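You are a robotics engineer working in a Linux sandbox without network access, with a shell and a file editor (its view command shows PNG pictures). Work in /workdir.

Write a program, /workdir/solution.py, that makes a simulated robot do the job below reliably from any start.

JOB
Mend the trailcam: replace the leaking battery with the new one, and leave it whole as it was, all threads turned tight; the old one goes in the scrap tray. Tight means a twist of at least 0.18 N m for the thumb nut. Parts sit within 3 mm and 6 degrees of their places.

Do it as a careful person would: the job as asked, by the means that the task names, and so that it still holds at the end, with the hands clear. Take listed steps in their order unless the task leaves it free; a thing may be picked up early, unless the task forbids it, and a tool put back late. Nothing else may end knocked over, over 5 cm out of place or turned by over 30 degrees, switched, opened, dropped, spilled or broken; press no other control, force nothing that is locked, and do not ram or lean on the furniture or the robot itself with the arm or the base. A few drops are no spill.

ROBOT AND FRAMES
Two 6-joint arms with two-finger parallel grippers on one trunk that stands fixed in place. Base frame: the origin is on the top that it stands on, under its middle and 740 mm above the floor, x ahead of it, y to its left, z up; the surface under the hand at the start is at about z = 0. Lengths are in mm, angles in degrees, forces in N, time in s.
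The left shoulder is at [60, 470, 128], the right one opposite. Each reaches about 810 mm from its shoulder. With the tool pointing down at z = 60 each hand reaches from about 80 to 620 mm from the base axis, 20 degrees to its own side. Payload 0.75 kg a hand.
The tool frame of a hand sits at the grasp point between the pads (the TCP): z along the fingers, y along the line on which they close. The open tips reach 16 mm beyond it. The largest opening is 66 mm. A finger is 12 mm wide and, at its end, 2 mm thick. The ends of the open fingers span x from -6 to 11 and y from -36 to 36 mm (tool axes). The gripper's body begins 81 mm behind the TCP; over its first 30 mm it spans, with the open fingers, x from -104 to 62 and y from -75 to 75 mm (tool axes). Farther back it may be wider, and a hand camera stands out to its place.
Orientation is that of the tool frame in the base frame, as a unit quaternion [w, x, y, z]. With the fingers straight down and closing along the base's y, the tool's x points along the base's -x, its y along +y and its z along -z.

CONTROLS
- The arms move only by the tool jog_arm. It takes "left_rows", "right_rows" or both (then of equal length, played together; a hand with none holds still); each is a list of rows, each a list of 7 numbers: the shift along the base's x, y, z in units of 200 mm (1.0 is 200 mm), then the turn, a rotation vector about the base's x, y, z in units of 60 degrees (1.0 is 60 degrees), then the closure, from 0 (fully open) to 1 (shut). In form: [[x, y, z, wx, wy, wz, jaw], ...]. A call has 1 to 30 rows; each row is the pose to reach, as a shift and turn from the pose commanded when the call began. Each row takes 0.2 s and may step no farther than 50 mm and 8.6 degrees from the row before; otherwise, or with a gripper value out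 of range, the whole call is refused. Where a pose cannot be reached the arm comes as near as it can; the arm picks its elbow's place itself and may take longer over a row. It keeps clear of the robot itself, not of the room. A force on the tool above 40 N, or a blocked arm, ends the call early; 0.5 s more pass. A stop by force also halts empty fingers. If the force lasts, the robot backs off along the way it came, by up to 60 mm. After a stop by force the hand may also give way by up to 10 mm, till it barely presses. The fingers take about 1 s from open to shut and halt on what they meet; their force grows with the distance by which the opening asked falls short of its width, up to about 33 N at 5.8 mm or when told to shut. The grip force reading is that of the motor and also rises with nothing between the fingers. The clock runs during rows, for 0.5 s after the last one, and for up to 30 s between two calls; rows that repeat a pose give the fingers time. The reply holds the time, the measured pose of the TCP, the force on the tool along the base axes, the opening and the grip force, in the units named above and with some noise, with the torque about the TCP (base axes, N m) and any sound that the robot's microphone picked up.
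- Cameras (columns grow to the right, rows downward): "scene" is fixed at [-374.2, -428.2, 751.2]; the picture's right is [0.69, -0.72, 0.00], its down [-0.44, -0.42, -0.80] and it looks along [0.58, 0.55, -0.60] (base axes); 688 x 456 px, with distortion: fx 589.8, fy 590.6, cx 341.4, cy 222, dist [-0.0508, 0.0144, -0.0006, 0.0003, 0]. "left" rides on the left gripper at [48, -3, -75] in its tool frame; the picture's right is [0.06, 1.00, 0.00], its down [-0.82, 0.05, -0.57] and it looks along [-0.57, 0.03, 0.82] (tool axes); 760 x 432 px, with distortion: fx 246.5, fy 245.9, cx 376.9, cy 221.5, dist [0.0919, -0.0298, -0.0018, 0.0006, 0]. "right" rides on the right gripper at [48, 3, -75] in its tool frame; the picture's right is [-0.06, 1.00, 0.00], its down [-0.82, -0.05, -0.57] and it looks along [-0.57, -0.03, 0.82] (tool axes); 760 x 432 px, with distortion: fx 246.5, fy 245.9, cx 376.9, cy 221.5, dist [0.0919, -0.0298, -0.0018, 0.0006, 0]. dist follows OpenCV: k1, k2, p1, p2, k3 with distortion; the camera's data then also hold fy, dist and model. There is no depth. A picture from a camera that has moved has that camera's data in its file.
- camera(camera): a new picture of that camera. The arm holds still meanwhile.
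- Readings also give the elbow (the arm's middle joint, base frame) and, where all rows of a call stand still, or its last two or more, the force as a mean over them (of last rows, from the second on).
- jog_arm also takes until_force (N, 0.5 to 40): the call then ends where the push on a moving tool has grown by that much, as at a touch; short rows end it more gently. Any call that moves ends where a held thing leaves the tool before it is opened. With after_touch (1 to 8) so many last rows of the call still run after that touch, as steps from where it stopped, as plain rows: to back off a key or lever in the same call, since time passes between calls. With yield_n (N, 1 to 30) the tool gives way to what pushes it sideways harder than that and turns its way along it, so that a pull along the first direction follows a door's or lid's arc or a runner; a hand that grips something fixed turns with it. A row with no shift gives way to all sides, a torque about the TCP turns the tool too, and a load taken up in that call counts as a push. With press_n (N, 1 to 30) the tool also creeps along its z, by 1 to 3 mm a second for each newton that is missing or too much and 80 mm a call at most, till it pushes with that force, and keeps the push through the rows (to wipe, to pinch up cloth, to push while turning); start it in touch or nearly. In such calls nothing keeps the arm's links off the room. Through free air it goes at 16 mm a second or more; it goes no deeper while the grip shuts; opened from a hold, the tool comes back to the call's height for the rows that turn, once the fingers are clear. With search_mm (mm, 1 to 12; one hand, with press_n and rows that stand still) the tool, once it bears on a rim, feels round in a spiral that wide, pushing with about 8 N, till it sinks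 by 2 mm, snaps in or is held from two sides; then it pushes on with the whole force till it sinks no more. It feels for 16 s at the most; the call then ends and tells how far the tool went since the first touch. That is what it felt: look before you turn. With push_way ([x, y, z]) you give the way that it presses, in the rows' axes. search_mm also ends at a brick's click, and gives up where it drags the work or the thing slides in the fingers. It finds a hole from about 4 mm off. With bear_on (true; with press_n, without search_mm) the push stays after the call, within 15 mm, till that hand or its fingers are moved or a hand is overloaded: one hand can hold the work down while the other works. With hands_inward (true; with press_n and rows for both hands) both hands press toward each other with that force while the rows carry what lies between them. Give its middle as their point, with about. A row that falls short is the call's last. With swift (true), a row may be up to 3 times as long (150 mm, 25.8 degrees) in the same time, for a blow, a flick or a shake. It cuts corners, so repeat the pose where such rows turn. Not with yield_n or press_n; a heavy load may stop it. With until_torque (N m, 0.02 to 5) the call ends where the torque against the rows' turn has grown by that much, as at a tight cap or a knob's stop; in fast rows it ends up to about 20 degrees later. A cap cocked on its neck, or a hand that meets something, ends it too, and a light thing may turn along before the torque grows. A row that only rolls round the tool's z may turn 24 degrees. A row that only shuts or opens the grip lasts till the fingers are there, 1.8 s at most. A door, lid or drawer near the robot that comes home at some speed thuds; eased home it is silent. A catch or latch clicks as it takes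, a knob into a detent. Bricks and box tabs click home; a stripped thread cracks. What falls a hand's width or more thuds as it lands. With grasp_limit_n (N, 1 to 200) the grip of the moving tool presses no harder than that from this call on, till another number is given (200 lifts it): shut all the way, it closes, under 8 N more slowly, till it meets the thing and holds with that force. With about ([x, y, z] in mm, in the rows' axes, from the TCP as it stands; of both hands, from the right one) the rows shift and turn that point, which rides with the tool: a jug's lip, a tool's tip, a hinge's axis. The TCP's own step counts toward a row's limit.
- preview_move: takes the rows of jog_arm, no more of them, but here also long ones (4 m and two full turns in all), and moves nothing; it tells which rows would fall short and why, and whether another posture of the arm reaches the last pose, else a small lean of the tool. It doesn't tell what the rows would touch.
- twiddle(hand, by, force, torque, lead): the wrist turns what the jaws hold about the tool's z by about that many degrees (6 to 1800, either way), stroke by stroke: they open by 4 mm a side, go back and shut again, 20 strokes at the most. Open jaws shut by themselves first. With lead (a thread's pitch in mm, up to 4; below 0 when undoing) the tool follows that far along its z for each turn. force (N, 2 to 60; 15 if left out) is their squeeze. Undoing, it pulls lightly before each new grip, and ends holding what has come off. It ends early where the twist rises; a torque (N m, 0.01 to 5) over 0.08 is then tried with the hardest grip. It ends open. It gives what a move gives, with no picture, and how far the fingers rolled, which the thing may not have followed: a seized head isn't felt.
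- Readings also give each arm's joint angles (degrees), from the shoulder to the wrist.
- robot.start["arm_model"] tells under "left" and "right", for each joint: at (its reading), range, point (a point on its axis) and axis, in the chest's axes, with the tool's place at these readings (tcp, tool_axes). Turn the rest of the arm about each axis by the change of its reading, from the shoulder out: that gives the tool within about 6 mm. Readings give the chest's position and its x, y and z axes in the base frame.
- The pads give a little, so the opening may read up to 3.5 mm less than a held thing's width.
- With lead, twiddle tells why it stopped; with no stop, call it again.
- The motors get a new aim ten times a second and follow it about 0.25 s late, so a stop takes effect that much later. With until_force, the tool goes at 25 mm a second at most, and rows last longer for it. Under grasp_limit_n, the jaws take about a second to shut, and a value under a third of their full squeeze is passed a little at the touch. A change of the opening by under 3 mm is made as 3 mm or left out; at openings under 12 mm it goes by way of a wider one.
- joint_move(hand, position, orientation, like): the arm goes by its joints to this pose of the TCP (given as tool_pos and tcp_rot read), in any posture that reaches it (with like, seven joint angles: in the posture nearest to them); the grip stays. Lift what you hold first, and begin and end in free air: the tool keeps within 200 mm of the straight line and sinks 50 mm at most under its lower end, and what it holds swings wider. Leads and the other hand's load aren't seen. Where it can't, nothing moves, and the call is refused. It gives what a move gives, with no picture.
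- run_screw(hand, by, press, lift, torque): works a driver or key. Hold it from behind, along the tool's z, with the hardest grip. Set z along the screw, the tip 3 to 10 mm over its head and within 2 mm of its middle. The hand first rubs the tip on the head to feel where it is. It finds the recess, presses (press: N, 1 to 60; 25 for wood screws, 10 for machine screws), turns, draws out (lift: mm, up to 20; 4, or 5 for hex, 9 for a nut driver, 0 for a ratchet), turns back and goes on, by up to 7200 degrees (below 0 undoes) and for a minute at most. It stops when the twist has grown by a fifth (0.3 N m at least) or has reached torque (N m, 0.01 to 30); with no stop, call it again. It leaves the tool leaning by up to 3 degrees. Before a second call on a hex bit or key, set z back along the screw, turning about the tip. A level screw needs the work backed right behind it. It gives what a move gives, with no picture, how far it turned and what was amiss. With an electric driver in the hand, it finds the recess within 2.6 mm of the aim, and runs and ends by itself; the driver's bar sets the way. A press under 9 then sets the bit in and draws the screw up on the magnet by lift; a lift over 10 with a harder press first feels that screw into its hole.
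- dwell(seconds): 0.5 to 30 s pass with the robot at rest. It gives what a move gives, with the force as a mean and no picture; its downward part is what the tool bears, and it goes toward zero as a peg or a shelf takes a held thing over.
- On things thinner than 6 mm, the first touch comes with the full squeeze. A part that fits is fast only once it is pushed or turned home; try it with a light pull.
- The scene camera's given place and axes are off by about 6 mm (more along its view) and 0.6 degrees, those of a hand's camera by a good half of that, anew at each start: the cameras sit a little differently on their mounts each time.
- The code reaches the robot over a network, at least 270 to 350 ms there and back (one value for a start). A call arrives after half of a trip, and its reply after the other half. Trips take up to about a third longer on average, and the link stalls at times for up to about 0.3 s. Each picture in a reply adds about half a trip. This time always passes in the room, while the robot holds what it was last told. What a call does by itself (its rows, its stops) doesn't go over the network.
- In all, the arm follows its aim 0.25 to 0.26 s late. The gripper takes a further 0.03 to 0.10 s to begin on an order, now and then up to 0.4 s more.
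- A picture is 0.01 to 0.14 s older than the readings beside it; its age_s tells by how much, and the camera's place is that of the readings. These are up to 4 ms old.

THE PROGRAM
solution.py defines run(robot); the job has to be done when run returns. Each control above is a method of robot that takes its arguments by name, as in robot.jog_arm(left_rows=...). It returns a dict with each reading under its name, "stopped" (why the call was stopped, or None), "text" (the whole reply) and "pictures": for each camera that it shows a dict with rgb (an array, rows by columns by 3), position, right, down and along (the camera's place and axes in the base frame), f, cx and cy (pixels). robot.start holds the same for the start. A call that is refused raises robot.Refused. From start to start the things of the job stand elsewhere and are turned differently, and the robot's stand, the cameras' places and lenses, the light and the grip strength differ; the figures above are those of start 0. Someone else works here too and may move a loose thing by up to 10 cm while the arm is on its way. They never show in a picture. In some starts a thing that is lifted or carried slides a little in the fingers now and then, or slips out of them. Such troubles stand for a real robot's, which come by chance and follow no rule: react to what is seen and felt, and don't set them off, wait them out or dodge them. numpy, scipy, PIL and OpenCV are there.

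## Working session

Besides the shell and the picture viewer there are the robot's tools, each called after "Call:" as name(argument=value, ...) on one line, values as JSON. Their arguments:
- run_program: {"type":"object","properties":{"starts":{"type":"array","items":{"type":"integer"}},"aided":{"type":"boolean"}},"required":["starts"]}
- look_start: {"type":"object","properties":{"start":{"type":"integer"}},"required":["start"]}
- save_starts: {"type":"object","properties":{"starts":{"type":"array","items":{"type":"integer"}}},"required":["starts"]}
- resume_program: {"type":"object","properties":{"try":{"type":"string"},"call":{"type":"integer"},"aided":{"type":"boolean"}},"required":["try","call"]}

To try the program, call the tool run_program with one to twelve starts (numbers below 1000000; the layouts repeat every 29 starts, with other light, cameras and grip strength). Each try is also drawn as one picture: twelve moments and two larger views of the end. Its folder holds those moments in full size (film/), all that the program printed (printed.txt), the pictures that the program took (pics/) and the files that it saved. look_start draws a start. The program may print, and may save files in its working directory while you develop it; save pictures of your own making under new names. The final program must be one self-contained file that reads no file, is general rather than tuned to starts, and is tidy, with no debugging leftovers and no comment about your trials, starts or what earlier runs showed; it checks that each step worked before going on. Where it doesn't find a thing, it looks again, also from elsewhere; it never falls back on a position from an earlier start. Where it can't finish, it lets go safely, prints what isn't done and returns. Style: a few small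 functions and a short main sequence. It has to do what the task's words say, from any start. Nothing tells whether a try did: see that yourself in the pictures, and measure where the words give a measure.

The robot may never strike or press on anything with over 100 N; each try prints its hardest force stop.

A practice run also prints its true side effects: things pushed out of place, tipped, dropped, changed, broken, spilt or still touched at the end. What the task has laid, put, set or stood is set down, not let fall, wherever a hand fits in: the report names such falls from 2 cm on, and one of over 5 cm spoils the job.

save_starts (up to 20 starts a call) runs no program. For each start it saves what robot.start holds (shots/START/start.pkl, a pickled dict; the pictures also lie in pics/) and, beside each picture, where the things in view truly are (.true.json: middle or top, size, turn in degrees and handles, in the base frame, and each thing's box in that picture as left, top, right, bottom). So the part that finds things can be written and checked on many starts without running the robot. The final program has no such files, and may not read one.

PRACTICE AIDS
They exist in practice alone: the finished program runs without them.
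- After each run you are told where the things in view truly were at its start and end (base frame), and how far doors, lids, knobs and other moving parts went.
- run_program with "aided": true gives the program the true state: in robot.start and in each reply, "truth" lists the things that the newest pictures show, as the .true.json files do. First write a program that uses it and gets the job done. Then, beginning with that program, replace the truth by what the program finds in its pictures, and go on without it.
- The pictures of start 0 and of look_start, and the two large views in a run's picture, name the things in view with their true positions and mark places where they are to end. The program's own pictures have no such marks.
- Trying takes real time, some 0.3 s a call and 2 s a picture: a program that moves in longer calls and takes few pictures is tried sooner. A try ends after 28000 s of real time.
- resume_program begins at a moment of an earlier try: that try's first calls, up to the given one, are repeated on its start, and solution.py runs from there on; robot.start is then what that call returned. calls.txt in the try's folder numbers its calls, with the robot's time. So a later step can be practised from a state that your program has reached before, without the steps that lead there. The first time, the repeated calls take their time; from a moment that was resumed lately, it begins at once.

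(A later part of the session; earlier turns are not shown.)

```bash
cd /workdir/runs; grep -n "screw_on" 012_start1/out.txt | head -1; grep -v "^ *# \(move\|settle\)" 012_start1/out.txt | awk '/screw_on/{f=1} f' | grep -v "settle/move" | cut -c1-230 | head -150
```

```text
1172:501 screw_on/insert/travel/move t=982.5 l p=[155.3, 160.1, 211.7] j7=-107.7 F=[0.1, -0.2, -0.4] Tz=-0.02 gap=25.1/33.0 
501 screw_on/insert/travel/move t=982.5 l p=[155.3, 160.1, 211.7] j7=-107.7 F=[0.1, -0.2, -0.4] Tz=-0.02 gap=25.1/33.0 
      T ('thumb nut', '[159.0, 165.0, 202.0]', -137.0, 0)
502 screw_on/insert/travel/move t=987.8 l p=[225.4, 167.3, 209.1] j7=30.9 F=[-4.6, 8.1, -3.6] Tz=-0.05 gap=25.1/33.2 
      T ('thumb nut', '[226.0, 172.0, 200.0]', 14.0, 1)
503 screw_on/insert/travel/move t=993.0 l p=[285.9, 171.7, 208.2] j7=152.2 F=[0.1, -1.6, 0.6] Tz=0.03 gap=25.1/32.9 
      T ('thumb nut', '[287.0, 175.0, 198.0]', 144.0, 0)
504 screw_on/insert/check_hold/look PICTURE left
      T ('thumb nut', '[287.0, 175.0, 199.0]', 144.0, 0)
      # fit share 0.89 n 46 x [-0.12  0.03 -0.42 -0.   -0.03 -0.  ]
      T ('thumb nut', '[289.0, 176.0, 193.0]', 144.0, 0)
      T ('thumb nut', '[289.0, 175.0, 193.0]', 144.0, 0)
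509 screw_on/insert/lower/move t=1001.9 l p=[287.1, 172.5, 201.1] j7=151.9 F=[2.5, -3.1, 0.8] Tz=0.0 gap=25.1/33.1 
      T ('thumb nut', '[288.0, 175.0, 192.0]', 144.0, 0)
510 screw_on/insert/lower/move t=1004.0 l p=[286.9, 172.4, 197.5] j7=151.5 F=[-1.4, 1.9, -2.4] Tz=0.0 gap=25.1/33.0 
      T ('thumb nut', '[288.0, 175.0, 188.0]', 143.0, 0)
511 screw_on/insert/lower/move t=1005.9 l p=[286.1, 172.4, 195.4] j7=151.5 F=[0.4, -0.5, -1.4] Tz=-0.03 gap=25.1/32.9 
      T ('thumb nut', '[288.0, 175.0, 186.0]', 143.0, 0)
512 screw_on/insert/lower/move t=1008.0 l p=[286.2, 172.0, 195.4] j7=151.6 F=[2.8, -3.2, 7.1] Tz=-0.01 gap=25.1/33.0 
513 screw_on/insert/lower/move t=1010.0 l p=[286.3, 172.0, 195.4] j7=151.6 F=[-3.2, 3.0, 0.8] Tz=0.0 gap=25.1/33.3 
      # lower left 11.5
514 screw_on/insert/look PICTURE left
515 screw_on/insert/move t=1012.5 l p=[286.4, 172.3, 202.3] j7=151.6 F=[-0.9, 1.1, -1.7] Tz=0.01 gap=25.1/32.8 
      T ('thumb nut', '[288.0, 175.0, 193.0]', 143.0, 0)
      T ('thumb nut', '[289.0, 176.0, 193.0]', 143.0, 0)
      T ('thumb nut', '[289.0, 175.0, 193.0]', 143.0, 0)
518 screw_on/insert/lower/move t=1017.7 l p=[287.9, 171.9, 200.0] j7=151.9 F=[2.4, -3.5, 0.9] Tz=-0.02 gap=25.1/33.5 
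      T ('thumb nut', '[289.0, 175.0, 190.0]', 144.0, 0)
519 screw_on/insert/lower/move t=1019.7 l p=[287.9, 172.1, 197.5] j7=152.0 F=[-0.6, -0.3, -1.1] Tz=0.0 gap=25.1/33.1 
      T ('thumb nut', '[289.0, 175.0, 188.0]', 144.0, 0)
520 screw_on/insert/lower/move t=1021.7 l p=[287.5, 172.3, 195.4] j7=152.1 F=[1.6, -1.7, 1.6] Tz=0.02 gap=25.1/33.1 
      T ('thumb nut', '[289.0, 175.0, 186.0]', 144.0, 0)
521 screw_on/insert/lower/move t=1023.7 l p=[288.4, 173.0, 191.4] j7=152.0 F=[-1.8, 3.1, -4.7] Tz=0.0 gap=25.1/33.4 
      T ('thumb nut', '[290.0, 176.0, 182.0]', 143.0, 0)
522 screw_on/insert/lower/move t=1025.8 l p=[288.9, 173.1, 189.4] j7=151.9 F=[2.8, -2.6, 2.2] Tz=0.0 gap=25.1/32.2 
      T ('thumb nut', '[290.0, 176.0, 180.0]', 143.0, 0)
523 screw_on/insert/lower/move t=1027.8 l p=[288.9, 173.1, 189.4] j7=152.0 F=[-0.2, 1.3, 2.3] Tz=0.04 gap=25.1/33.1 
524 screw_on/insert/lower/move t=1029.8 l p=[288.9, 173.1, 189.3] j7=152.0 F=[1.5, 0.4, 6.6] Tz=-0.01 gap=25.1/33.2 
      # lower left 5.4
525 screw_on/insert/look PICTURE left
526 screw_on/move t=1031.9 l p=[288.9, 173.2, 189.3] j7=152.0 F=[-2.4, 3.8, -2.7] Tz=-0.01 gap=25.1/32.5 
527 screw_on/roll t=1036.3 l p=[288.2, 172.8, 188.6] j7=-147.4 F=[-0.1, 1.3, -2.8] Tz=0.06 gap=25.1/33.0 
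      T ('thumb nut', '[290.0, 176.0, 179.0]', -158.0, 0)
528 screw_on/move t=1037.9 l p=[288.2, 172.8, 188.7] j7=-147.6 F=[-1.0, 1.9, -15.5] Tz=-0.05 gap=25.1/33.0 
529 screw_on/move t=1039.5 l p=[288.2, 172.8, 188.6] j7=-147.5 F=[4.1, -3.9, 2.2] Tz=0.0 gap=25.1/32.7 
530 screw_on/move t=1041.2 l p=[288.2, 172.8, 188.6] j7=-147.5 F=[-0.8, 0.8, -3.5] Tz=-0.05 gap=25.1/33.4 
531 screw_on/open t=1042.4 l p=[288.2, 172.8, 188.7] j7=-147.5 F=[0.2, -0.2, -1.1] Tz=-0.01 gap=38.1/0.0 
532 screw_on/roll t=1046.0 l p=[287.8, 172.6, 188.9] j7=152.0 F=[3.5, -2.9, 1.3] Tz=0.03 gap=38.1/0.1 
535 screw_on/shut t=1050.8 l p=[288.7, 173.5, 189.2] j7=152.3 F=[1.4, -2.1, 0.9] Tz=0.01 gap=25.4/17.5 
      T ('thumb nut', '[290.0, 176.0, 179.0]', -157.0, 0)
536 screw_on/move t=1052.4 l p=[288.7, 173.5, 189.1] j7=152.3 F=[2.0, -2.0, 5.0] Tz=0.03 gap=25.4/17.9 
537 screw_on/roll t=1057.6 l p=[287.5, 172.6, 188.3] j7=-146.9 F=[2.4, -2.7, 4.5] Tz=0.04 gap=25.4/17.4 
      T ('thumb nut', '[290.0, 176.0, 178.0]', -96.0, 0)
538 screw_on/move t=1059.2 l p=[287.5, 172.6, 188.7] j7=-147.0 F=[-0.9, 0.8, -12.7] Tz=0.02 gap=25.4/17.6 
      T ('thumb nut', '[290.0, 176.0, 178.0]', -97.0, 0)
539 screw_on/move t=1060.8 l p=[287.5, 172.6, 188.6] j7=-146.7 F=[-0.6, 0.3, 0.0] Tz=0.0 gap=25.4/17.4 
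540 screw_on/move t=1062.4 l p=[287.5, 172.6, 188.6] j7=-146.7 F=[1.1, 0.3, -0.1] Tz=-0.03 gap=25.4/17.4 
541 screw_on/open t=1063.6 l p=[287.4, 172.5, 188.6] j7=-146.7 F=[0.3, 1.0, -0.5] Tz=0.0 gap=38.4/0.1 
542 screw_on/roll t=1067.2 l p=[287.7, 172.1, 188.7] j7=152.8 F=[0.7, -1.2, 0.2] Tz=-0.01 gap=38.4/0.0 
544 screw_on/shut t=1070.5 l p=[288.5, 173.5, 186.9] j7=152.3 F=[2.4, -0.8, 0.1] Tz=0.05 gap=25.7/19.6 
      T ('thumb nut', '[290.0, 176.0, 178.0]', -94.0, 0)
545 screw_on/move t=1072.0 l p=[288.5, 173.5, 186.9] j7=152.4 F=[0.0, 1.5, -0.6] Tz=0.0 gap=25.4/19.8 
546 screw_on/roll t=1077.3 l p=[287.8, 172.6, 186.5] j7=-147.1 F=[2.1, -2.3, 4.7] Tz=0.02 gap=25.4/18.8 
      T ('thumb nut', '[290.0, 176.0, 177.0]', -36.0, 0)
547 screw_on/move t=1078.9 l p=[287.8, 172.6, 186.5] j7=-147.2 F=[-0.7, 1.4, -1.0] Tz=-0.06 gap=25.4/19.3 
548 screw_on/open t=1080.1 l p=[287.7, 172.6, 186.7] j7=-147.2 F=[-3.2, 4.3, -3.6] Tz=-0.01 gap=38.4/0.2 
549 screw_on/roll t=1083.7 l p=[287.9, 172.8, 187.0] j7=152.2 F=[-0.1, -0.1, -0.6] Tz=0.0 gap=38.4/0.1 
551 screw_on/shut t=1087.0 l p=[288.7, 172.7, 187.0] j7=152.3 F=[3.5, -2.4, 0.1] Tz=-0.01 gap=25.4/18.9 
      T ('thumb nut', '[290.0, 176.0, 177.0]', -35.0, 0)
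552 screw_on/move t=1088.6 l p=[288.7, 172.7, 187.0] j7=152.2 F=[0.4, 0.0, 0.3] Tz=0.03 gap=25.4/18.5 
553 screw_on/roll t=1093.0 l p=[288.6, 172.5, 186.2] j7=-147.1 F=[0.3, -0.8, 1.2] Tz=0.04 gap=25.4/18.3 
      T ('thumb nut', '[290.0, 176.0, 176.0]', 24.0, 0)
554 screw_on/move t=1094.6 l p=[288.6, 172.5, 186.2] j7=-147.1 F=[-0.6, 1.1, 0.4] Tz=-0.07 gap=25.4/19.0 
555 screw_on/open t=1095.8 l p=[288.6, 172.5, 186.3] j7=-147.1 F=[-0.9, 0.2, -4.1] Tz=-0.02 gap=38.4/0.0 
556 screw_on/roll t=1099.4 l p=[288.3, 172.5, 186.4] j7=152.3 F=[1.6, -2.1, 0.2] Tz=0.02 gap=38.4/0.0 
558 screw_on/shut t=1102.6 l p=[288.5, 173.2, 185.3] j7=152.4 F=[2.0, -0.9, -0.2] Tz=0.01 gap=25.4/18.8 
559 screw_on/move t=1104.2 l p=[288.5, 173.2, 185.2] j7=152.5 F=[1.0, 2.0, 0.4] Tz=0.0 gap=25.4/19.1 
560 screw_on/roll t=1108.6 l p=[288.0, 172.6, 184.6] j7=-146.9 F=[-1.2, 1.4, 0.2] Tz=0.01 gap=25.4/18.7 
      T ('thumb nut', '[290.0, 176.0, 176.0]', 84.0, 0)
561 screw_on/move t=1110.2 l p=[288.0, 172.6, 184.6] j7=-147.2 F=[0.1, 0.8, -0.3] Tz=-0.01 gap=25.4/19.2 
      T ('thumb nut', '[290.0, 176.0, 176.0]', 83.0, 0)
562 screw_on/open t=1111.4 l p=[287.8, 172.6, 184.7] j7=-147.2 F=[-0.3, 0.7, -2.9] Tz=-0.01 gap=38.4/0.1 
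563 screw_on/roll t=1115.0 l p=[287.4, 172.2, 185.0] j7=152.5 F=[0.6, -2.3, 0.8] Tz=-0.02 gap=38.4/0.1 
565 screw_on/shut t=1118.2 l p=[288.7, 173.5, 184.5] j7=152.1 F=[2.7, -2.0, 0.7] Tz=-0.02 gap=25.7/18.4 
      T ('thumb nut', '[290.0, 176.0, 176.0]', 85.0, 0)
566 screw_on/move t=1119.8 l p=[288.7, 173.5, 184.5] j7=152.2 F=[6.5, -8.6, 6.7] Tz=0.02 gap=25.4/19.2 
567 screw_on/roll t=1123.8 l p=[287.9, 172.7, 183.8] j7=-147.2 F=[-3.1, 2.5, 0.4] Tz=0.05 gap=25.4/19.2 
568 screw_on/move t=1125.5 l p=[287.9, 172.7, 183.8] j7=-147.4 F=[-0.5, 1.9, -0.1] Tz=0.02 gap=25.4/19.1 
569 screw_on/open t=1126.7 l p=[287.8, 172.8, 183.9] j7=-147.4 F=[-0.3, -0.3, -2.7] Tz=0.02 gap=38.4/0.1 
570 screw_on/roll t=1130.3 l p=[287.5, 172.8, 184.0] j7=152.3 F=[0.4, -0.7, 0.1] Tz=-0.03 gap=38.4/0.1 
573 screw_on/shut t=1135.1 l p=[288.6, 174.0, 183.2] j7=151.9 F=[2.7, -0.1, -0.8] Tz=0.02 gap=25.7/19.5 
      T ('thumb nut', '[290.0, 176.0, 175.0]', 148.0, 0)
574 screw_on/move t=1136.8 l p=[288.7, 174.0, 183.2] j7=151.9 F=[1.2, -0.7, 0.6] Tz=-0.04 gap=25.7/19.3 
575 screw_on/roll t=1141.6 l p=[288.0, 172.6, 182.7] j7=-147.7 F=[-0.2, -0.6, -1.2] Tz=0.02 gap=25.4/19.3 
      T ('thumb nut', '[290.0, 176.0, 174.0]', -156.0, 0)
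576 screw_on/move t=1143.2 l p=[288.0, 172.6, 182.7] j7=-147.6 F=[-0.5, 1.2, -0.7] Tz=0.02 gap=25.4/19.0 
577 screw_on/open t=1144.4 l p=[287.9, 172.5, 182.7] j7=-147.6 F=[0.5, -0.5, -0.6] Tz=-0.01 gap=38.4/0.0 
578 screw_on/roll t=1148.0 l p=[287.3, 172.7, 182.9] j7=151.7 F=[1.9, -3.3, 0.9] Tz=-0.01 gap=38.4/0.0 
580 screw_on/shut t=1151.2 l p=[288.5, 173.7, 182.8] j7=152.2 F=[1.6, -0.7, -0.8] Tz=0.05 gap=25.7/18.6 
      T ('thumb nut', '[290.0, 176.0, 174.0]', -154.0, 0)
581 screw_on/move t=1152.8 l p=[288.5, 173.7, 182.8] j7=152.2 F=[-0.7, 2.3, 0.8] Tz=-0.05 gap=25.7/18.9 
582 screw_on/roll t=1155.0 l p=[291.1, 174.0, 182.7] j7=93.1 F=[1.8, 0.1, 1.6] Tz=-0.13 gap=25.7/18.9 {'stopped': 'stopped in row 5 (left hand): the torque grew by the amount asked; the commanded pose is now the measured one', 'st
      T ('thumb nut', '[290.0, 176.0, 174.0]', 144.0, 0)
583 screw_on t=1156.4 l p=[291.1, 174.0, 182.7] j7=93.3 F=[2.6, -0.9, 1.8] Tz=-0.13 gap=25.4/18.4 
584 screw_on/open t=1157.6 l p=[290.9, 173.9, 182.7] j7=93.8 F=[0.7, -1.3, 1.1] Tz=-0.03 gap=38.4/0.0 
585 screw_on/roll t=1158.6 l p=[290.7, 173.8, 182.7] j7=100.0 F=[0.7, -0.5, -0.2] Tz=-0.02 gap=38.4/0.0 
589 screw_on/shut t=1164.8 l p=[288.5, 172.2, 183.7] j7=102.5 F=[2.8, -1.8, 0.0] Tz=0.0 gap=25.7/32.8 
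590 screw_on/roll t=1166.2 l p=[288.6, 172.2, 183.7] j7=102.0 F=[-1.1, 0.1, 0.1] Tz=0.25 gap=25.7/33.0 
591 screw_on t=1167.7 l p=[288.6, 172.2, 183.7] j7=101.7 F=[-0.5, 0.2, -0.2] Tz=0.18 gap=25.7/32.6 
592 screw_on/roll t=1169.1 l p=[288.5, 172.2, 183.8] j7=100.5 F=[2.7, -2.4, -0.6] Tz=0.19 gap=25.4/33.0 
      T ('thumb nut', '[290.0, 176.0, 174.0]', 143.0, 0)
593 screw_on t=1170.5 l p=[288.6, 172.2, 183.8] j7=99.8 F=[3.6, -4.3, -0.1] Tz=0.2 gap=25.4/32.8 
594 screw_on/roll t=1171.9 l p=[288.3, 172.1, 183.8] j7=98.1 F=[2.1, -3.4, -1.2] Tz=0.21 gap=25.4/33.0 
595 screw_on t=1173.3 l p=[288.3, 172.1, 183.8] j7=97.8 F=[2.7, -3.9, 0.2] Tz=0.17 gap=25.1/33.0 
596 screw_on/roll t=1174.7 l p=[288.3, 172.1, 183.9] j7=96.5 F=[-0.8, 0.7, -0.7] Tz=0.26 gap=25.1/32.5 
597 screw_on t=1176.1 l p=[288.2, 172.0, 183.9] j7=96.0 F=[-0.7, 1.4, 0.0] Tz=0.18 gap=25.1/32.4 
598 screw_on/roll t=1177.5 l p=[288.3, 172.0, 183.9] j7=94.7 F=[0.7, -0.3, -0.4] Tz=0.32 gap=25.1/32.8 
599 screw_on t=1178.9 l p=[288.2, 172.0, 184.0] j7=94.4 F=[-0.7, -0.2, -0.1] Tz=0.24 gap=25.1/32.4 
      T ('thumb nut', '[290.0, 176.0, 174.0]', 142.0, 0)
600 screw_on/roll t=1180.3 l p=[288.2, 172.0, 184.0] j7=93.0 F=[3.4, -4.9, 0.9] Tz=0.37 gap=25.1/33.0 
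601 screw_on t=1181.7 l p=[288.2, 172.0, 184.0] j7=92.6 F=[3.2, -4.1, 1.0] Tz=0.3 gap=25.1/32.8 
602 screw_on/roll t=1183.1 l p=[288.4, 172.1, 184.0] j7=91.0 F=[-0.3, -0.8, 0.4] Tz=0.43 gap=25.1/32.6 
      T ('thumb nut', '[290.0, 176.0, 174.0]', 141.0, 0)
603 screw_on t=1184.5 l p=[288.4, 172.1, 184.0] j7=90.5 F=[0.1, -0.3, -0.9] Tz=0.35 gap=25.1/33.4 
604 screw_on/let_go/move t=1186.1 l p=[288.4, 172.1, 184.0] j7=90.4 F=[-1.2, 2.3, -0.6] Tz=-0.08 gap=25.1/32.8 
605 screw_on/let_go/open t=1187.3 l p=[288.4, 172.1, 184.1] j7=90.6 F=[-2.0, 0.7, -2.4] Tz=-0.05 gap=40.0/0.1 
606 screw_on/let_go/move t=1189.6 l p=[289.6, 169.8, 212.2] j7=90.9 F=[-1.4, 2.7, -4.0] Tz=0.02 gap=40.0/0.1 
607 screw_on/reset_aim t=1190.6 l p=[290.0, 170.2, 212.3] j7=90.9 F=[-0.4, -1.0, -2.0] Tz=0.03 gap=40.0/0.1 
608 pick_up/open t=1192.1 l p=[289.8, 169.9, 212.3] j7=90.9 F=[-1.9, 2.4, -2.1] Tz=-0.01 gap=66.0/0.1 
609 pick_up/travel/move t=1197.2 l p=[230.9, 212.4, 211.5] j7=-49.9 F=[4.4, -6.8, 2.4] Tz=0.01 gap=66.0/0.0 
610 pick_up/travel/move t=1202.0 l p=[182.9, 247.7, 209.9] j7=-161.5 F=[-1.5, 2.0, -1.9] Tz=0.02 gap=66.0/0.0 
611 pick_up/travel/move t=1204.2 l p=[181.9, 249.0, 87.0] j7=-161.2 F=[-1.2, -0.3, -3.1] Tz=-0.02 gap=66.0/0.0 
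612 pick_up/look PICTURE left
      # sightings thumb nut 0.71 [239. 300.] 0; 0.20 [-19. 459.] 0
613 pick_up/move t=1206.9 l p=[178.9, 250.6, 49.9] j7=-149.5 F=[1.9, -4.1, -0.7] Tz=0.09 gap=66.0/0.0 
614 pick_up/look PICTURE left
      # fit share 0.86 n 88 x [ 3.36 -0.71 -0.71  0.03  0.01  0.  ]
615 pick_up/reach_down/open t=1208.8 l p=[179.0, 250.6, 49.9] j7=-149.6 F=[2.2, -5.5, -0.2] Tz=0.0 gap=45.9/0.0 
617 pick_up/reach_down/move t=1212.7 l p=[182.9, 249.1, 18.1] j7=-149.6 F=[2.0, -3.0, -1.5] Tz=-0.05 gap=45.9/0.0 
619 pick_up/look PICTURE left
620 pick_up/close_on/shut t=1216.2 l p=[181.7, 250.4, 18.1] j7=-150.0 F=[1.3, -1.5, 1.1] Tz=0.06 gap=25.1/33.1 
      T ('thumb nut', '[185.0, 254.0, 9.0]', -169.0, 0)
621 pick_up/move t=1218.8 l p=[182.3, 249.6, 76.4] j7=-150.3 F=[1.7, -1.9, -2.1] Tz=0.02 gap=25.1/33.2 
      T ('thumb nut', '[186.0, 253.0, 67.0]', -170.0, 0)
622 pick_up/check_hold/look PICTURE left
      # fit share 0.91 n 44 x [ 0.1   0.73 -1.22  0.01 -0.12  0.  ]
623 screw_on/insert/travel/move t=1222.1 l p=[182.6, 247.9, 211.3] j7=-150.1 F=[-0.6, -1.6, -1.0] Tz=0.0 gap=25.1/33.1 
      T ('thumb nut', '[186.0, 251.0, 201.0]', -170.0, 0)
624 screw_on/insert/travel/move t=1227.7 l p=[239.4, 146.9, 210.3] j7=14.8 F=[-4.9, 9.7, -5.7] Tz=-0.01 gap=25.1/33.1 
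      T ('thumb nut', '[240.0, 153.0, 201.0]', -4.0, 1)
625 screw_on/insert/travel/move t=1233.2 l p=[287.2, 61.6, 211.3] j7=152.1 F=[-1.6, 5.8, -3.1] Tz=-0.03 gap=25.1/32.7 
```

```bash
cd /workdir/runs; for r in 012_start1 012_start7; do echo == $r; grep -v "^ *# \(move\|settle\)" $r/out.txt | awk '/torque grew/{f=1} /let_go/{f=0} f' | grep -v "settle/move" | sed -e 's/p=\[[^]]*\] //' -e 's/F=\[[^]]*\] //' -e 's/t=[0-9.]* l//' | cut -c1-70 | awk '{printf "%s | ", $0; if (NR%3==0) print ""}' | sed 's/  */ /g'; echo; grep "lower left" $r/out.txt | sed 's/.*left//' | tr '\n' ' '; done; grep "torque grew" 012_start1/out.txt | head -1 | cut -c200-900
```

```text
== 012_start1
582 screw_on/roll j7=93.1 Tz=-0.13 gap=25.7/18.9 {'stopped': 'stopped | T ('thumb nut', '[290.0, 176.0, 174.0]', 144.0, 0) | 583 screw_on j7=93.3 Tz=-0.13 gap=25.4/18.4 | 
584 screw_on/open j7=93.8 Tz=-0.03 gap=38.4/0.0 | 585 screw_on/roll j7=100.0 Tz=-0.02 gap=38.4/0.0 | 589 screw_on/shut j7=102.5 Tz=0.0 gap=25.7/32.8 | 
590 screw_on/roll j7=102.0 Tz=0.25 gap=25.7/33.0 | 591 screw_on j7=101.7 Tz=0.18 gap=25.7/32.6 | 592 screw_on/roll j7=100.5 Tz=0.19 gap=25.4/33.0 | 
 T ('thumb nut', '[290.0, 176.0, 174.0]', 143.0, 0) | 593 screw_on j7=99.8 Tz=0.2 gap=25.4/32.8 | 594 screw_on/roll j7=98.1 Tz=0.21 gap=25.4/33.0 | 
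595 screw_on j7=97.8 Tz=0.17 gap=25.1/33.0 | 596 screw_on/roll j7=96.5 Tz=0.26 gap=25.1/32.5 | 597 screw_on j7=96.0 Tz=0.18 gap=25.1/32.4 | 
598 screw_on/roll j7=94.7 Tz=0.32 gap=25.1/32.8 | 599 screw_on j7=94.4 Tz=0.24 gap=25.1/32.4 | T ('thumb nut', '[290.0, 176.0, 174.0]', 142.0, 0) | 
600 screw_on/roll j7=93.0 Tz=0.37 gap=25.1/33.0 | 601 screw_on j7=92.6 Tz=0.3 gap=25.1/32.8 | 602 screw_on/roll j7=91.0 Tz=0.43 gap=25.1/32.6 | 
 T ('thumb nut', '[290.0, 176.0, 174.0]', 141.0, 0) | 603 screw_on j7=90.5 Tz=0.35 gap=25.1/33.4 | 695 screw_on/roll j7=75.6 Tz=-0.21 gap=25.1/18.3 {'stopped': 'stopped | 
 T ('thumb nut', '[290.0, 64.0, 174.0]', 119.0, 0) | 696 screw_on j7=76.0 Tz=-0.2 gap=25.1/17.7 | 697 screw_on/open j7=77.0 Tz=-0.02 gap=38.1/0.0 | 
698 screw_on/roll j7=100.1 Tz=0.02 gap=38.1/0.1 | 701 screw_on/shut j7=103.9 Tz=0.02 gap=25.4/33.0 | 702 screw_on/roll j7=103.9 Tz=0.3 gap=25.1/32.1 | 
703 screw_on j7=103.6 Tz=0.24 gap=25.1/33.2 | 704 screw_on/roll j7=102.3 Tz=0.44 gap=25.1/32.9 | T ('thumb nut', '[290.0, 64.0, 174.0]', 117.0, 0) | 
705 screw_on j7=101.7 Tz=0.3 gap=25.1/32.9 | 706 screw_on/roll j7=100.6 Tz=0.43 gap=25.1/32.9 | T ('thumb nut', '[290.0, 64.0, 174.0]', 116.0, 0) | 
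707 screw_on j7=100.0 Tz=0.32 gap=25.4/32.7 | T ('thumb nut', '[290.0, 64.0, 174.0]', 115.0, 0) | 708 screw_on/roll j7=98.7 Tz=0.44 gap=25.4/33.4 | 
 T ('thumb nut', '[290.0, 64.0, 174.0]', 114.0, 0) | 709 screw_on j7=98.1 Tz=0.38 gap=25.4/32.9 | T ('thumb nut', '[290.0, 64.0, 174.0]', 113.0, 0) | 

 -0.9  -1.4  0.1  0.5  -2.2  -1.0  1.3  4.6  4.6  0.5  11.5  5.4  5.6 == 012_start7
579 screw_on/roll j7=78.4 Tz=-0.24 gap=25.4/19.4 {'stopped': 'stopped | T ('thumb nut', '[190.0, 176.0, 174.0]', 150.0, 0) | 580 screw_on j7=78.9 Tz=-0.17 gap=25.4/19.5 | 
581 screw_on/open j7=79.0 Tz=0.02 gap=38.3/0.0 | 582 screw_on/roll j7=100.6 Tz=0.01 gap=38.3/0.0 | 584 screw_on/shut j7=98.4 Tz=0.03 gap=25.7/32.8 | 
585 screw_on/roll j7=98.2 Tz=0.29 gap=25.7/33.4 | 586 screw_on j7=97.8 Tz=0.23 gap=25.7/33.1 | 587 screw_on/roll j7=96.4 Tz=0.3 gap=25.7/32.6 | 
 T ('thumb nut', '[190.0, 176.0, 174.0]', 148.0, 0) | 588 screw_on j7=96.1 Tz=0.25 gap=25.7/33.4 | 589 screw_on/roll j7=94.7 Tz=0.33 gap=25.7/32.6 | 
 T ('thumb nut', '[190.0, 176.0, 174.0]', 147.0, 0) | 590 screw_on j7=94.2 Tz=0.27 gap=25.7/32.8 | T ('thumb nut', '[190.0, 176.0, 174.0]', 146.0, 0) | 
591 screw_on/roll j7=92.9 Tz=0.36 gap=25.7/33.3 | T ('thumb nut', '[190.0, 176.0, 174.0]', 145.0, 0) | 592 screw_on j7=92.4 Tz=0.28 gap=25.7/32.8 | 
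593 screw_on/roll j7=91.1 Tz=0.41 gap=25.7/33.3 | T ('thumb nut', '[190.0, 176.0, 174.0]', 144.0, 0) | 594 screw_on j7=90.5 Tz=0.31 gap=25.7/32.8 | 
 T ('thumb nut', '[190.0, 176.0, 174.0]', 143.0, 0) | 595 screw_on/roll j7=89.6 Tz=0.46 gap=25.7/32.7 | T ('thumb nut', '[190.0, 176.0, 174.0]', 142.0, 0) | 
596 screw_on j7=88.7 Tz=0.39 gap=25.7/33.5 | 685 screw_on/roll j7=52.0 Tz=-0.18 gap=25.6/18.8 {'stopped': 'stopped | T ('thumb nut', '[190.0, 64.0, 174.0]', 119.0, 0) | 
686 screw_on j7=52.4 Tz=-0.12 gap=25.4/18.9 | 687 screw_on/open j7=53.3 Tz=0.01 gap=38.3/0.0 | 688 screw_on/roll j7=100.0 Tz=-0.01 gap=38.3/0.2 | 
690 screw_on/shut j7=98.5 Tz=0.02 gap=25.7/32.7 | 691 screw_on/roll j7=98.4 Tz=0.32 gap=25.7/32.9 | 692 screw_on j7=98.1 Tz=0.23 gap=25.7/32.8 | 
693 screw_on/roll j7=96.8 Tz=0.36 gap=25.7/33.1 | T ('thumb nut', '[190.0, 64.0, 174.0]', 118.0, 0) | 694 screw_on j7=96.3 Tz=0.27 gap=25.7/33.3 | 
695 screw_on/roll j7=94.8 Tz=0.34 gap=25.7/33.0 | T ('thumb nut', '[190.0, 64.0, 174.0]', 117.0, 0) | 696 screw_on j7=94.4 Tz=0.28 gap=25.7/32.8 | 
697 screw_on/roll j7=92.6 Tz=0.33 gap=25.7/32.8 | 698 screw_on j7=92.2 Tz=0.25 gap=25.7/33.5 | T ('thumb nut', '[190.0, 64.0, 174.0]', 116.0, 0) | 
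699 screw_on/roll j7=90.4 Tz=0.29 gap=25.7/33.1 | 700 screw_on j7=90.1 Tz=0.28 gap=25.7/33.3 | 701 screw_on/roll j7=88.4 Tz=0.27 gap=25.7/32.4 | 
 T ('thumb nut', '[190.0, 64.0, 174.0]', 115.0, 0) | 702 screw_on j7=88.1 Tz=0.25 gap=25.7/33.0 | 703 screw_on/roll j7=86.1 Tz=0.21 gap=25.6/32.6 | 
704 screw_on j7=85.8 Tz=0.21 gap=25.6/32.5 | 705 screw_on/roll j7=83.8 Tz=0.22 gap=25.4/33.1 | 706 screw_on j7=83.3 Tz=0.12 gap=25.4/33.7 | 
707 screw_on/roll j7=81.7 Tz=0.2 gap=25.4/33.8 | 708 screw_on j7=81.3 Tz=0.17 gap=25.4/33.4 | 709 screw_on/roll j7=79.9 Tz=0.19 gap=25.0/33.2 | 
 T ('thumb nut', '[190.0, 64.0, 174.0]', 114.0, 0) | 710 screw_on j7=79.7 Tz=0.19 gap=25.0/33.2 | 711 screw_on/roll j7=78.6 Tz=0.34 gap=25.0/33.0 | 
712 screw_on j7=78.3 Tz=0.29 gap=25.0/33.2 | 713 screw_on/roll j7=77.0 Tz=0.39 gap=25.0/33.4 | T ('thumb nut', '[190.0, 64.0, 174.0]', 113.0, 0) | 
714 screw_on j7=76.5 Tz=0.3 gap=25.0/33.0 | 715 screw_on/roll j7=75.2 Tz=0.46 gap=25.0/33.3 | 716 screw_on j7=74.7 Tz=0.36 gap=25.0/32.6 | 
 T ('thumb nut', '[190.0, 64.0, 174.0]', 112.0, 0) | 
 -0.5  -0.5  0.9  0.9  0.7  -1.1  18.0  17.8  18.0  29.8  -0.2  -0.1  5.1  4.6 e is now the measured one', 'stopped in row 5 (left hand)': 'the torque grew by the amount asked; the commanded pose is now the measured one'}
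```

```bash
cd /workdir/runs; for r in 012_start2 012_start4; do echo == $r; grep -v "^ *# \(move\|settle\)" $r/out.txt | grep -v "/move" | tail -42 | head -30 | cut -c1-150; done;  echo == 3; grep -v "^ *# \(settle\)" 012_start3/out.txt | tail -42 | head -27 | cut -c1-250
```

```text
== 012_start2
      T ('scrap tray', '[252.0, 267.0, 13.0]', 75.0, 0)
      # lower left -1.1
295 set_down/let_go/open t=601.9 l p=[248.5, 258.7, 54.3] j7=-134.3 F=[0.2, 0.9, 0.1] Tz=0.03 gap=39.6/0.1 
297 inspect/open t=605.5 l p=[248.9, 257.2, 77.3] j7=-133.9 F=[5.9, -6.6, -1.8] Tz=0.04 gap=65.7/0.1 
300 inspect/look PICTURE left
      # fit share 0.99 n 360
      # register True [ 0.1   0.41  1.79  0.26  0.76 -2.36  0.   -0.92 -0.04  1.75  2.68 -2.58 -0.04 -0.16  0.14 -0.19  0.01 -0.04]
302 inspect/look PICTURE left
      # fit share 0.90 n 366
      # register True [ 0.06  0.4   1.74  0.23  0.75 -2.36  0.01 -0.88 -0.05  1.75  2.69 -2.58 -0.02 -0.16  0.14 -0.19  0.   -0.04]
303 pick_up/open t=619.7 l p=[180.4, 61.4, 211.2] j7=70.9 F=[-1.7, 3.0, -2.3] Tz=0.03 gap=65.7/0.0 
307 pick_up/look PICTURE left
      # sightings new battery 0.91 [76. 86.] 0; 0.00 [-38. -54.] 0
309 pick_up/look PICTURE left
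      # fit share 0.54 n 136 x [ 1.78  0.31 -0.24  0.01  0.05  0.  ]
310 pick_up/open t=634.4 l p=[88.8, 78.4, 80.7] j7=-124.3 F=[0.1, 0.2, -0.6] Tz=-0.02 gap=65.7/0.1 
314 pick_up/look PICTURE left
      # sightings new battery 0.92 [77. 86.] 0; 0.34 [ -7. -34.] 0
316 pick_up/look PICTURE left
      # fit share 0.57 n 136 x [ 1.17  0.18 -0.03 -0.03  0.05  0.  ]
317 pick_up/open t=644.5 l p=[87.9, 78.5, 79.4] j7=-124.2 F=[0.5, -2.1, -0.5] Tz=-0.01 gap=65.7/0.1 
321 pick_up/look PICTURE left
      # sightings new battery 0.93 [77. 87.] 0; 0.32 [ -9. -36.] 0
323 pick_up/look PICTURE left
      # fit share 0.58 n 136 x [ 0.91 -0.44 -0.13  0.    0.08  0.  ]
324 pick_up/open t=654.8 l p=[88.0, 78.2, 79.4] j7=-124.0 F=[-0.8, 1.7, -1.4] Tz=0.02 gap=65.7/0.0 
328 pick_up/look PICTURE left
      # sightings new battery 0.92 [77. 87.] 0; 0.34 [ -8. -35.] 0
330 pick_up/look PICTURE left
      # fit share 0.51 n 136 x [ 0.8  -0.63 -0.07  0.    0.06 -0.  ]
== 012_start4
      # sightings cover 0.73 [296. 469.] 47; 0.46 [513. 436.] 34; 0.11 [490. 353.] 165
      # sightings cover 0.70 [296. 468.] 47; 0.42 [523. 423.] 28; 0.22 [266. 122.] 90
      # sightings cover 0.66 [300. 471.] 46; 0.46 [248.  22.] 75; 0.34 [491. 290.] 105
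      # sightings cover 0.62 [306. 480.] 46; 0.31 [476. 311.] 66
431 pick_up/open t=899.2 l p=[296.1, 463.7, 254.9] j7=-141.8 F=[0.6, 1.0, -0.6] Tz=-0.06 gap=65.8/0.0 
434 pick_up/look PICTURE left
      # sightings cover 0.48 [302. 474.] 72; 0.13 [448. 391.] 144
438 pick_up/look_round/look PICTURE left
440 pick_up/look_round/look PICTURE left
442 pick_up/look_round/look PICTURE left
444 pick_up/look_round/look PICTURE left
446 pick_up/look_round/look PICTURE left
      # sightings cover 0.70 [296. 470.] 47
      # sightings cover 0.72 [297. 469.] 47; 0.45 [513. 434.] 34; 0.09 [483. 355.] 165
      # sightings cover 0.70 [297. 470.] 45; 0.47 [522. 423.] 19; 0.22 [266. 135.] 90
      # sightings cover 0.65 [302. 472.] 46; 0.55 [255.  60.] 94; 0.34 [486. 301.] 113
      # sightings cover 0.71 [296. 469.] 46; 0.28 [476. 312.] 67
447 pick_up/open t=935.7 l p=[293.9, 464.6, 254.8] j7=-141.7 F=[-1.5, 0.5, -2.2] Tz=0.0 gap=65.8/0.1 
450 pick_up/look PICTURE left
      # sightings cover 0.45 [303. 473.] 74; 0.13 [444. 391.] 135
454 pick_up/look_round/look PICTURE left
456 pick_up/look_round/look PICTURE left
458 pick_up/look_round/look PICTURE left
460 pick_up/look_round/look PICTURE left
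462 pick_up/look_round/look PICTURE left
      # sightings cover 0.69 [294. 470.] 46
      # sightings cover 0.72 [296. 470.] 47; 0.45 [512. 435.] 34; 0.11 [484. 352.] 165
      # sightings cover 0.71 [298. 469.] 47; 0.45 [521. 423.] 21; 0.23 [266. 125.] 90
      # sightings cover 0.65 [301. 471.] 46; 0.55 [252.  66.] 91; 0.31 [485. 302.] 111
      # sightings cover 0.63 [307. 480.] 46; 0.30 [477. 310.] 74
== 3
      # move to [476.6 117.7  93.7] err [ 1.6  1.2 -2.7] dq [ 0.13  0.17  0.21  0.19 -0.39  0.01] press None
343 pick_up/look PICTURE left
      # sightings contact bar 0.87 [475. 137.] 96; 0.42 [ 570. -355.] 151
344 pick_up/move t=694.0 l p=[436.1, 91.2, 49.7] j7=-43.8 F=[-5.6, 4.8, -3.0] Tz=0.0 gap=65.4/0.1 
      # move to [474.7 137.4  55.7] err [-2.  -0.4 -2.9] dq [-0.2   0.1   0.38  0.08 -0.17 -0.25] press None
345 pick_up/look PICTURE left
      # fit share 0.60 n 177 x [-0.01 -0.17  0.52 -0.   -0.03 -0.15]
346 pick_up/reach_down/open t=696.0 l p=[436.3, 91.2, 50.0] j7=-43.9 F=[-2.6, 1.9, -1.7] Tz=0.0 gap=33.5/0.1 
347 pick_up/reach_down/settle/move t=697.8 l p=[438.3, 91.6, 33.7] j7=-44.0 F=[2.5, -2.6, 0.3] Tz=0.0 gap=33.5/0.0 
      # move to [474.9 137.5  35. ] err [0.2 0.4 1.8] dq [-0.03 -0.26  0.12  0.22 -0.02 -0.24] press None
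348 pick_up/reach_down/move t=699.8 l p=[436.7, 92.3, 21.0] j7=-44.2 F=[-8.0, 7.8, -1.1] Tz=-0.01 gap=33.5/0.0 
      # move to [474.8 137.5  24.2] err [-1.3  1.  -0.1] dq [ 0.04 -0.26  0.5  -0.11 -0.11  0.05] press None
349 pick_up/reach_down/settle/move t=701.4 l p=[436.6, 92.0, 21.1] j7=-44.2 F=[-0.7, -0.4, -0.4] Tz=0.01 gap=33.5/0.0 
      # move to [474.9 137.5  24.2] err [-1.4  0.7 -0. ] dq [-0.03 -0.29  0.54 -0.02 -0.17  0.04] press None
350 pick_up/reach_down/settle/move t=703.0 l p=[437.7, 92.0, 21.3] j7=-44.2 F=[-2.1, 2.4, -0.9] Tz=0.01 gap=33.5/0.1 
      # move to [474.8 137.5  24.2] err [-0.3  0.8  0.2] dq [ 0.04 -0.1   0.16  0.03  0.04  0.17] press None
351 pick_up/reach_down/settle/move t=704.6 l p=[438.9, 90.7, 21.4] j7=-44.1 F=[3.4, -3.8, 0.2] Tz=0.05 gap=33.5/0.0 
      # move to [474.8 137.5  24.4] err [ 1.1 -0.4  0.1] dq [-0.01  0.12 -0.24  0.14 -0.02 -0.07] press None
352 pick_up/reach_down/settle/move t=706.2 l p=[437.4, 91.3, 21.4] j7=-44.1 F=[-7.8, 7.9, -0.7] Tz=0.01 gap=33.5/0.1 
      # move to [474.8 137.5  24.5] err [-0.5  0.1  0. ] dq [ 0.02 -0.07  0.12 -0.13 -0.    0.04] press None
353 pick_up/look PICTURE left
354 pick_up/close_on/shut t=708.3 l p=[438.1, 90.9, 22.8] j7=-44.1 F=[-8.5, 8.5, 0.1] Tz=-0.01 gap=12.7/32.9 
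      T ('contact bar', '[439.0, 76.0, 6.0]', -91.0, 0)
355 pick_up/move t=710.7 l p=[438.9, 91.7, 71.9] j7=-44.3 F=[4.2, -3.9, 2.2] Tz=0.0 gap=0.0/26.4 {'stopped': 'stopped in row 6 (left hand): the held thing left the tool; the commanded pose is now the measured one', 'stopped in row 6 (left hand)': 'th
      T ('contact bar', '[439.0, 79.0, 6.0]', -90.0, 0)
PRINT Traceback (most recent call last):
  File "solution.py", line 985, in run
```

```bash
cd /workdir/runs; grep -v "^ *# \(move\|settle\)" 012_start5/out.txt | awk '/pick_up/{f=1} f' | grep -v "/move" | cut -c1-150 | head -90; grep -B3 -A1 "lower left [45]\.[16]" 012_start7/out.txt | grep "T (" ; grep "T ('thumb nut'.*, 180.0" 012_start7/out.txt
```

```text
278 pick_up/open t=585.0 l p=[237.4, 120.2, 216.8] j7=61.9 F=[-1.7, 4.2, -1.9] Tz=0.01 gap=65.5/0.1 
281 pick_up/look PICTURE left
      # sightings new battery 0.85 [114.  36.] 0; 0.00 [504. 434.] 0
283 pick_up/look PICTURE left
      # fit share 0.72 n 136 x [-0.12 -0.96 -0.45  0.03 -0.03  0.  ]
284 pick_up/reach_down/open t=595.6 l p=[114.3, 35.6, 87.5] j7=111.8 F=[-0.8, 2.0, -0.1] Tz=-0.08 gap=45.5/0.0 
289 pick_up/look PICTURE left
290 pick_up/close_on/shut t=605.0 l p=[114.2, 33.2, 55.2] j7=111.9 F=[-0.4, -1.4, 0.4] Tz=-0.04 gap=24.6/33.0 
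      T ('new battery', '[118.0, 35.0, 82.0]', -137.0, 0)
292 pick_up/check_hold/look PICTURE left
      T ('new battery', '[117.0, 35.0, 82.0]', -137.0, 0)
      # fit share 0.94 n 84 x [-0.42 -0.05 -0.06 -0.23  0.44  0.  ]
      T ('new battery', '[117.0, 35.0, 219.0]', -137.0, 1)
      T ('new battery', '[215.0, 81.0, 219.0]', 156.0, 1)
      T ('new battery', '[290.0, 120.0, 213.0]', 101.0, 1)
      T ('new battery', '[291.0, 119.0, 179.0]', 102.0, 1)
297 insert/check_hold/look PICTURE left
      # fit share 0.92 n 87 x [ 1.73  0.35 -1.48  0.16  1.49 -0.01]
      T ('new battery', '[291.0, 120.0, 175.0]', 101.0, 0)
      T ('new battery', '[290.0, 120.0, 175.0]', 101.0, 0)
      T ('new battery', '[290.0, 120.0, 175.0]', 102.0, 1)
      T ('new battery', '[290.0, 120.0, 170.0]', 102.0, 1)
      T ('new battery', '[289.0, 121.0, 167.0]', 102.0, 1)
      T ('new battery', '[290.0, 120.0, 164.0]', 102.0, 1)
      T ('new battery', '[290.0, 120.0, 159.0]', 102.0, 0)
      T ('new battery', '[289.0, 122.0, 155.0]', 102.0, 1)
      T ('new battery', '[290.0, 120.0, 150.0]', 102.0, 0)
      T ('new battery', '[289.0, 121.0, 147.0]', 101.0, 1)
      T ('new battery', '[290.0, 121.0, 140.0]', 101.0, 1)
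      T ('new battery', '[289.0, 121.0, 133.0]', 101.0, 1)
      T ('new battery', '[290.0, 120.0, 127.0]', 102.0, 1)
      T ('new battery', '[289.0, 121.0, 123.0]', 102.0, 1)
      T ('new battery', '[290.0, 120.0, 122.0]', 102.0, 0)
      # lower left 2.7
316 insert/look PICTURE left
      T ('new battery', '[290.0, 121.0, 175.0]', 102.0, 0)
      T ('new battery', '[290.0, 121.0, 174.0]', 102.0, 1)
      T ('new battery', '[290.0, 120.0, 174.0]', 102.0, 1)
      T ('new battery', '[291.0, 120.0, 174.0]', 101.0, 1)
      T ('new battery', '[291.0, 120.0, 171.0]', 102.0, 1)
      T ('new battery', '[291.0, 120.0, 168.0]', 102.0, 1)
      T ('new battery', '[291.0, 119.0, 164.0]', 102.0, 1)
      T ('new battery', '[292.0, 120.0, 158.0]', 102.0, 1)
      T ('new battery', '[291.0, 120.0, 152.0]', 102.0, 1)
      T ('new battery', '[291.0, 119.0, 146.0]', 102.0, 1)
      T ('new battery', '[291.0, 119.0, 140.0]', 102.0, 1)
      T ('new battery', '[291.0, 119.0, 134.0]', 102.0, 1)
      T ('new battery', '[291.0, 120.0, 128.0]', 101.0, 1)
      T ('new battery', '[291.0, 120.0, 125.0]', 101.0, 1)
      T ('new battery', '[291.0, 119.0, 122.0]', 102.0, 1)
      T ('new battery', '[291.0, 119.0, 122.0]', 102.0, 0)
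      T ('new battery', '[291.0, 119.0, 122.0]', 101.0, 0)
      # lower left 2.7
336 insert/look PICTURE left
      T ('new battery', '[291.0, 119.0, 175.0]', 102.0, 0)
      T ('new battery', '[289.0, 119.0, 174.0]', 102.0, 0)
      T ('new battery', '[288.0, 120.0, 174.0]', 102.0, 0)
      T ('new battery', '[289.0, 120.0, 170.0]', 102.0, 0)
      T ('new battery', '[289.0, 119.0, 167.0]', 102.0, 0)
      T ('new battery', '[289.0, 120.0, 164.0]', 102.0, 0)
      T ('new battery', '[289.0, 120.0, 158.0]', 102.0, 0)
      T ('new battery', '[288.0, 121.0, 152.0]', 102.0, 0)
      T ('new battery', '[289.0, 119.0, 145.0]', 102.0, 0)
      T ('new battery', '[289.0, 121.0, 139.0]', 102.0, 0)
      T ('new battery', '[289.0, 121.0, 132.0]', 102.0, 0)
      T ('new battery', '[289.0, 120.0, 126.0]', 101.0, 0)
      T ('new battery', '[289.0, 121.0, 123.0]', 101.0, 0)
      T ('new battery', '[289.0, 120.0, 122.0]', 101.0, 0)
      # lower left 2.5
354 insert/look PICTURE left
      T ('new battery', '[289.0, 119.0, 122.0]', 101.0, 0)
      T ('new battery', '[289.0, 120.0, 174.0]', 102.0, 0)
      T ('new battery', '[290.0, 120.0, 174.0]', 101.0, 1)
      T ('new battery', '[290.0, 121.0, 174.0]', 101.0, 1)
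      T ('new battery', '[290.0, 122.0, 174.0]', 101.0, 1)
      T ('new battery', '[290.0, 122.0, 174.0]', 102.0, 1)
      T ('new battery', '[290.0, 120.0, 174.0]', 102.0, 0)
      T ('new battery', '[290.0, 121.0, 172.0]', 102.0, 1)
      T ('new battery', '[289.0, 122.0, 168.0]', 102.0, 1)
      T ('new battery', '[289.0, 122.0, 165.0]', 102.0, 1)
      T ('new battery', '[290.0, 121.0, 160.0]', 102.0, 0)
      T ('new battery', '[289.0, 122.0, 157.0]', 102.0, 1)
      T ('new battery', '[290.0, 121.0, 152.0]', 102.0, 1)
      T ('new battery', '[289.0, 121.0, 149.0]', 102.0, 1)
      T ('new battery', '[289.0, 121.0, 144.0]', 102.0, 1)
      T ('new battery', '[289.0, 121.0, 141.0]', 101.0, 0)
      T ('new battery', '[289.0, 121.0, 139.0]', 101.0, 1)
      T ('new battery', '[289.0, 121.0, 136.0]', 101.0, 1)
      T ('new battery', '[289.0, 121.0, 134.0]', 101.0, 0)
      T ('new battery', '[289.0, 121.0, 129.0]', 102.0, 0)
      T ('thumb nut', '[190.0, 176.0, 180.0]', -152.0, 0)
      T ('thumb nut', '[190.0, 176.0, 180.0]', 148.0, 0)
      T ('thumb nut', '[190.0, 64.0, 180.0]', -150.0, 0)
      T ('thumb nut', '[190.0, 64.0, 180.0]', 150.0, 0)
      T ('thumb nut', '[316.0, 180.0, 16.0]', 72.0, 1)
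```

```bash
cd /workdir/runs; grep -v "^ *# \(move\|settle\)" 012_start7/out.txt | awk '/sightings contact/{f=1} /sightings cover/{f=0} f' | grep -v "/move" | sed "s/ *T ('contact bar', //" | cut -c1-120 | awk '/^\x27/{printf "%s ", $0; next} {print}' | sed 's/\.0//g'
```

```text
      # sightings contact bar 0.94 [405. 101.] 89; 0.45 [ 533. -383.] -4
340 pick_up/look PICTURE left
      # fit share 0.77 n 172 x [-0.73  0.51  0.64 -0.   -03  02]
341 pick_up/reach_down/open t=704.8 l p=[409.6, 108.6, 53.5] j7=-47.2 F=[-0.4, 0.7, -1.4] Tz=04 gap=33.7/0 
345 pick_up/look PICTURE left
346 pick_up/close_on/shut t=712.1 l p=[410, 107.5, 22.4] j7=-47.1 F=[-1.9, 2.9, 0.8] Tz=02 gap=12.8/32.9 
'[409, 108, 6]', -90, 1) '[409, 108, 65]', -90, 0) 348 pick_up/check_hold/look PICTURE left
'[410, 108, 65]', -90, 0)       # fit share 0.96 n 108 x [-0.45 -0.7   0.75 -07 -0.43 -0.11]
'[410, 108, 199]', -90, 1) '[189, 120, 200]', -90, 1) '[190, 121, 196]', -90, 1) 352 insert/check_hold/look PICTURE left
      # fit share 0.81 n 108 x [ 0.16  0.11  0.68 -03 -0.47  08]
'[189, 122, 188]', -90, 1) '[190, 121, 189]', -90, 1) '[190, 121, 186]', -90, 1) '[190, 121, 183]', -90, 1) '[190, 121, 180]', -90, 1) '[190, 121, 174]', -90, 1) '[190, 121, 172]', -90, 1) '[190, 121, 171]', -90, 0)       # lower left 18
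363 insert/look PICTURE left
'[190, 122, 191]', -90, 0) '[192, 120, 187]', -90, 1) '[191, 121, 190]', -90, 0) '[191, 121, 187]', -90, 0) '[191, 121, 184]', -90, 0) '[191, 121, 180]', -90, 1) '[191, 121, 175]', -90, 0) '[191, 120, 171]', -90, 0)       # lower left 17.8
374 insert/look PICTURE left
'[191, 122, 191]', -90, 0) '[188, 122, 188]', -90, 1) '[188, 121, 188]', -90, 1) '[188, 121, 184]', -90, 1) '[189, 121, 182]', -90, 1) '[189, 121, 178]', -90, 1) '[189, 121, 174]', -90, 1) '[189, 121, 172]', -90, 0) '[189, 121, 171]', -90, 0)       # lower left 18
386 insert/look PICTURE left
'[189, 121, 192]', -90, 0) '[189, 122, 191]', -90, 0) '[189, 123, 190]', -90, 0) '[190, 122, 188]', -90, 0) '[189, 123, 183]', -90, 0) '[190, 122, 183]', -90, 0)       # lower left 29.8
397 insert/look PICTURE left
'[190, 123, 190]', -90, 0) '[191, 120, 189]', -90, 1) '[190, 120, 189]', -90, 1) '[190, 120, 190]', -90, 1) '[191, 121, 186]', -90, 1) '[191, 120, 183]', -90, 1) '[190, 120, 179]', -90, 1) '[190, 120, 172]', -90, 1) '[190, 120, 168]', -90, 1) '[190, 120, 165]', -90, 1) '[190, 120, 161]', -90, 1) '[190, 120, 159]', -90, 1) '[189, 121, 156]', -90, 1) '[190, 120, 154]', -90, 0) '[191, 119, 153]', -90, 0) '[191, 120, 153]', -90, 0)       # lower left -0.2
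416 insert/look PICTURE left
418 let_go/open t=849.3 l p=[192.9, 120.2, 168.9] j7=-24 F=[4.1, -8.9, 2.5] Tz=0 gap=27.7/0 
420 inspect/open t=852.9 l p=[193.4, 120.3, 189.3] j7=-24 F=[-1.3, 1.8, -1.8] Tz=05 gap=65.9/0.1 
423 inspect/look PICTURE left
      # fit share 0.95 n 389
      # register True [-07  0.16  0.72  0.5  -0.32 -0.56 -0.35 -06 -0.54 -0.39  0.17 -2.73  0.16 -0.24  0.16 -0.12 -
425 inspect/look PICTURE left
      # fit share 0.92 n 340
      # register True [-09  0.19  0.66  0.46 -0.34 -0.56 -0.35 -01 -0.54 -0.39  0.17 -2.73  0.17 -0.23  0.15 -0.12 -
426 pick_up/open t=863.6 l p=[142.1, 121.7, 213.1] j7=73.8 F=[-0.1, 1.1, -2.8] Tz=-02 gap=65.9/0 
430 pick_up/look PICTURE left
```

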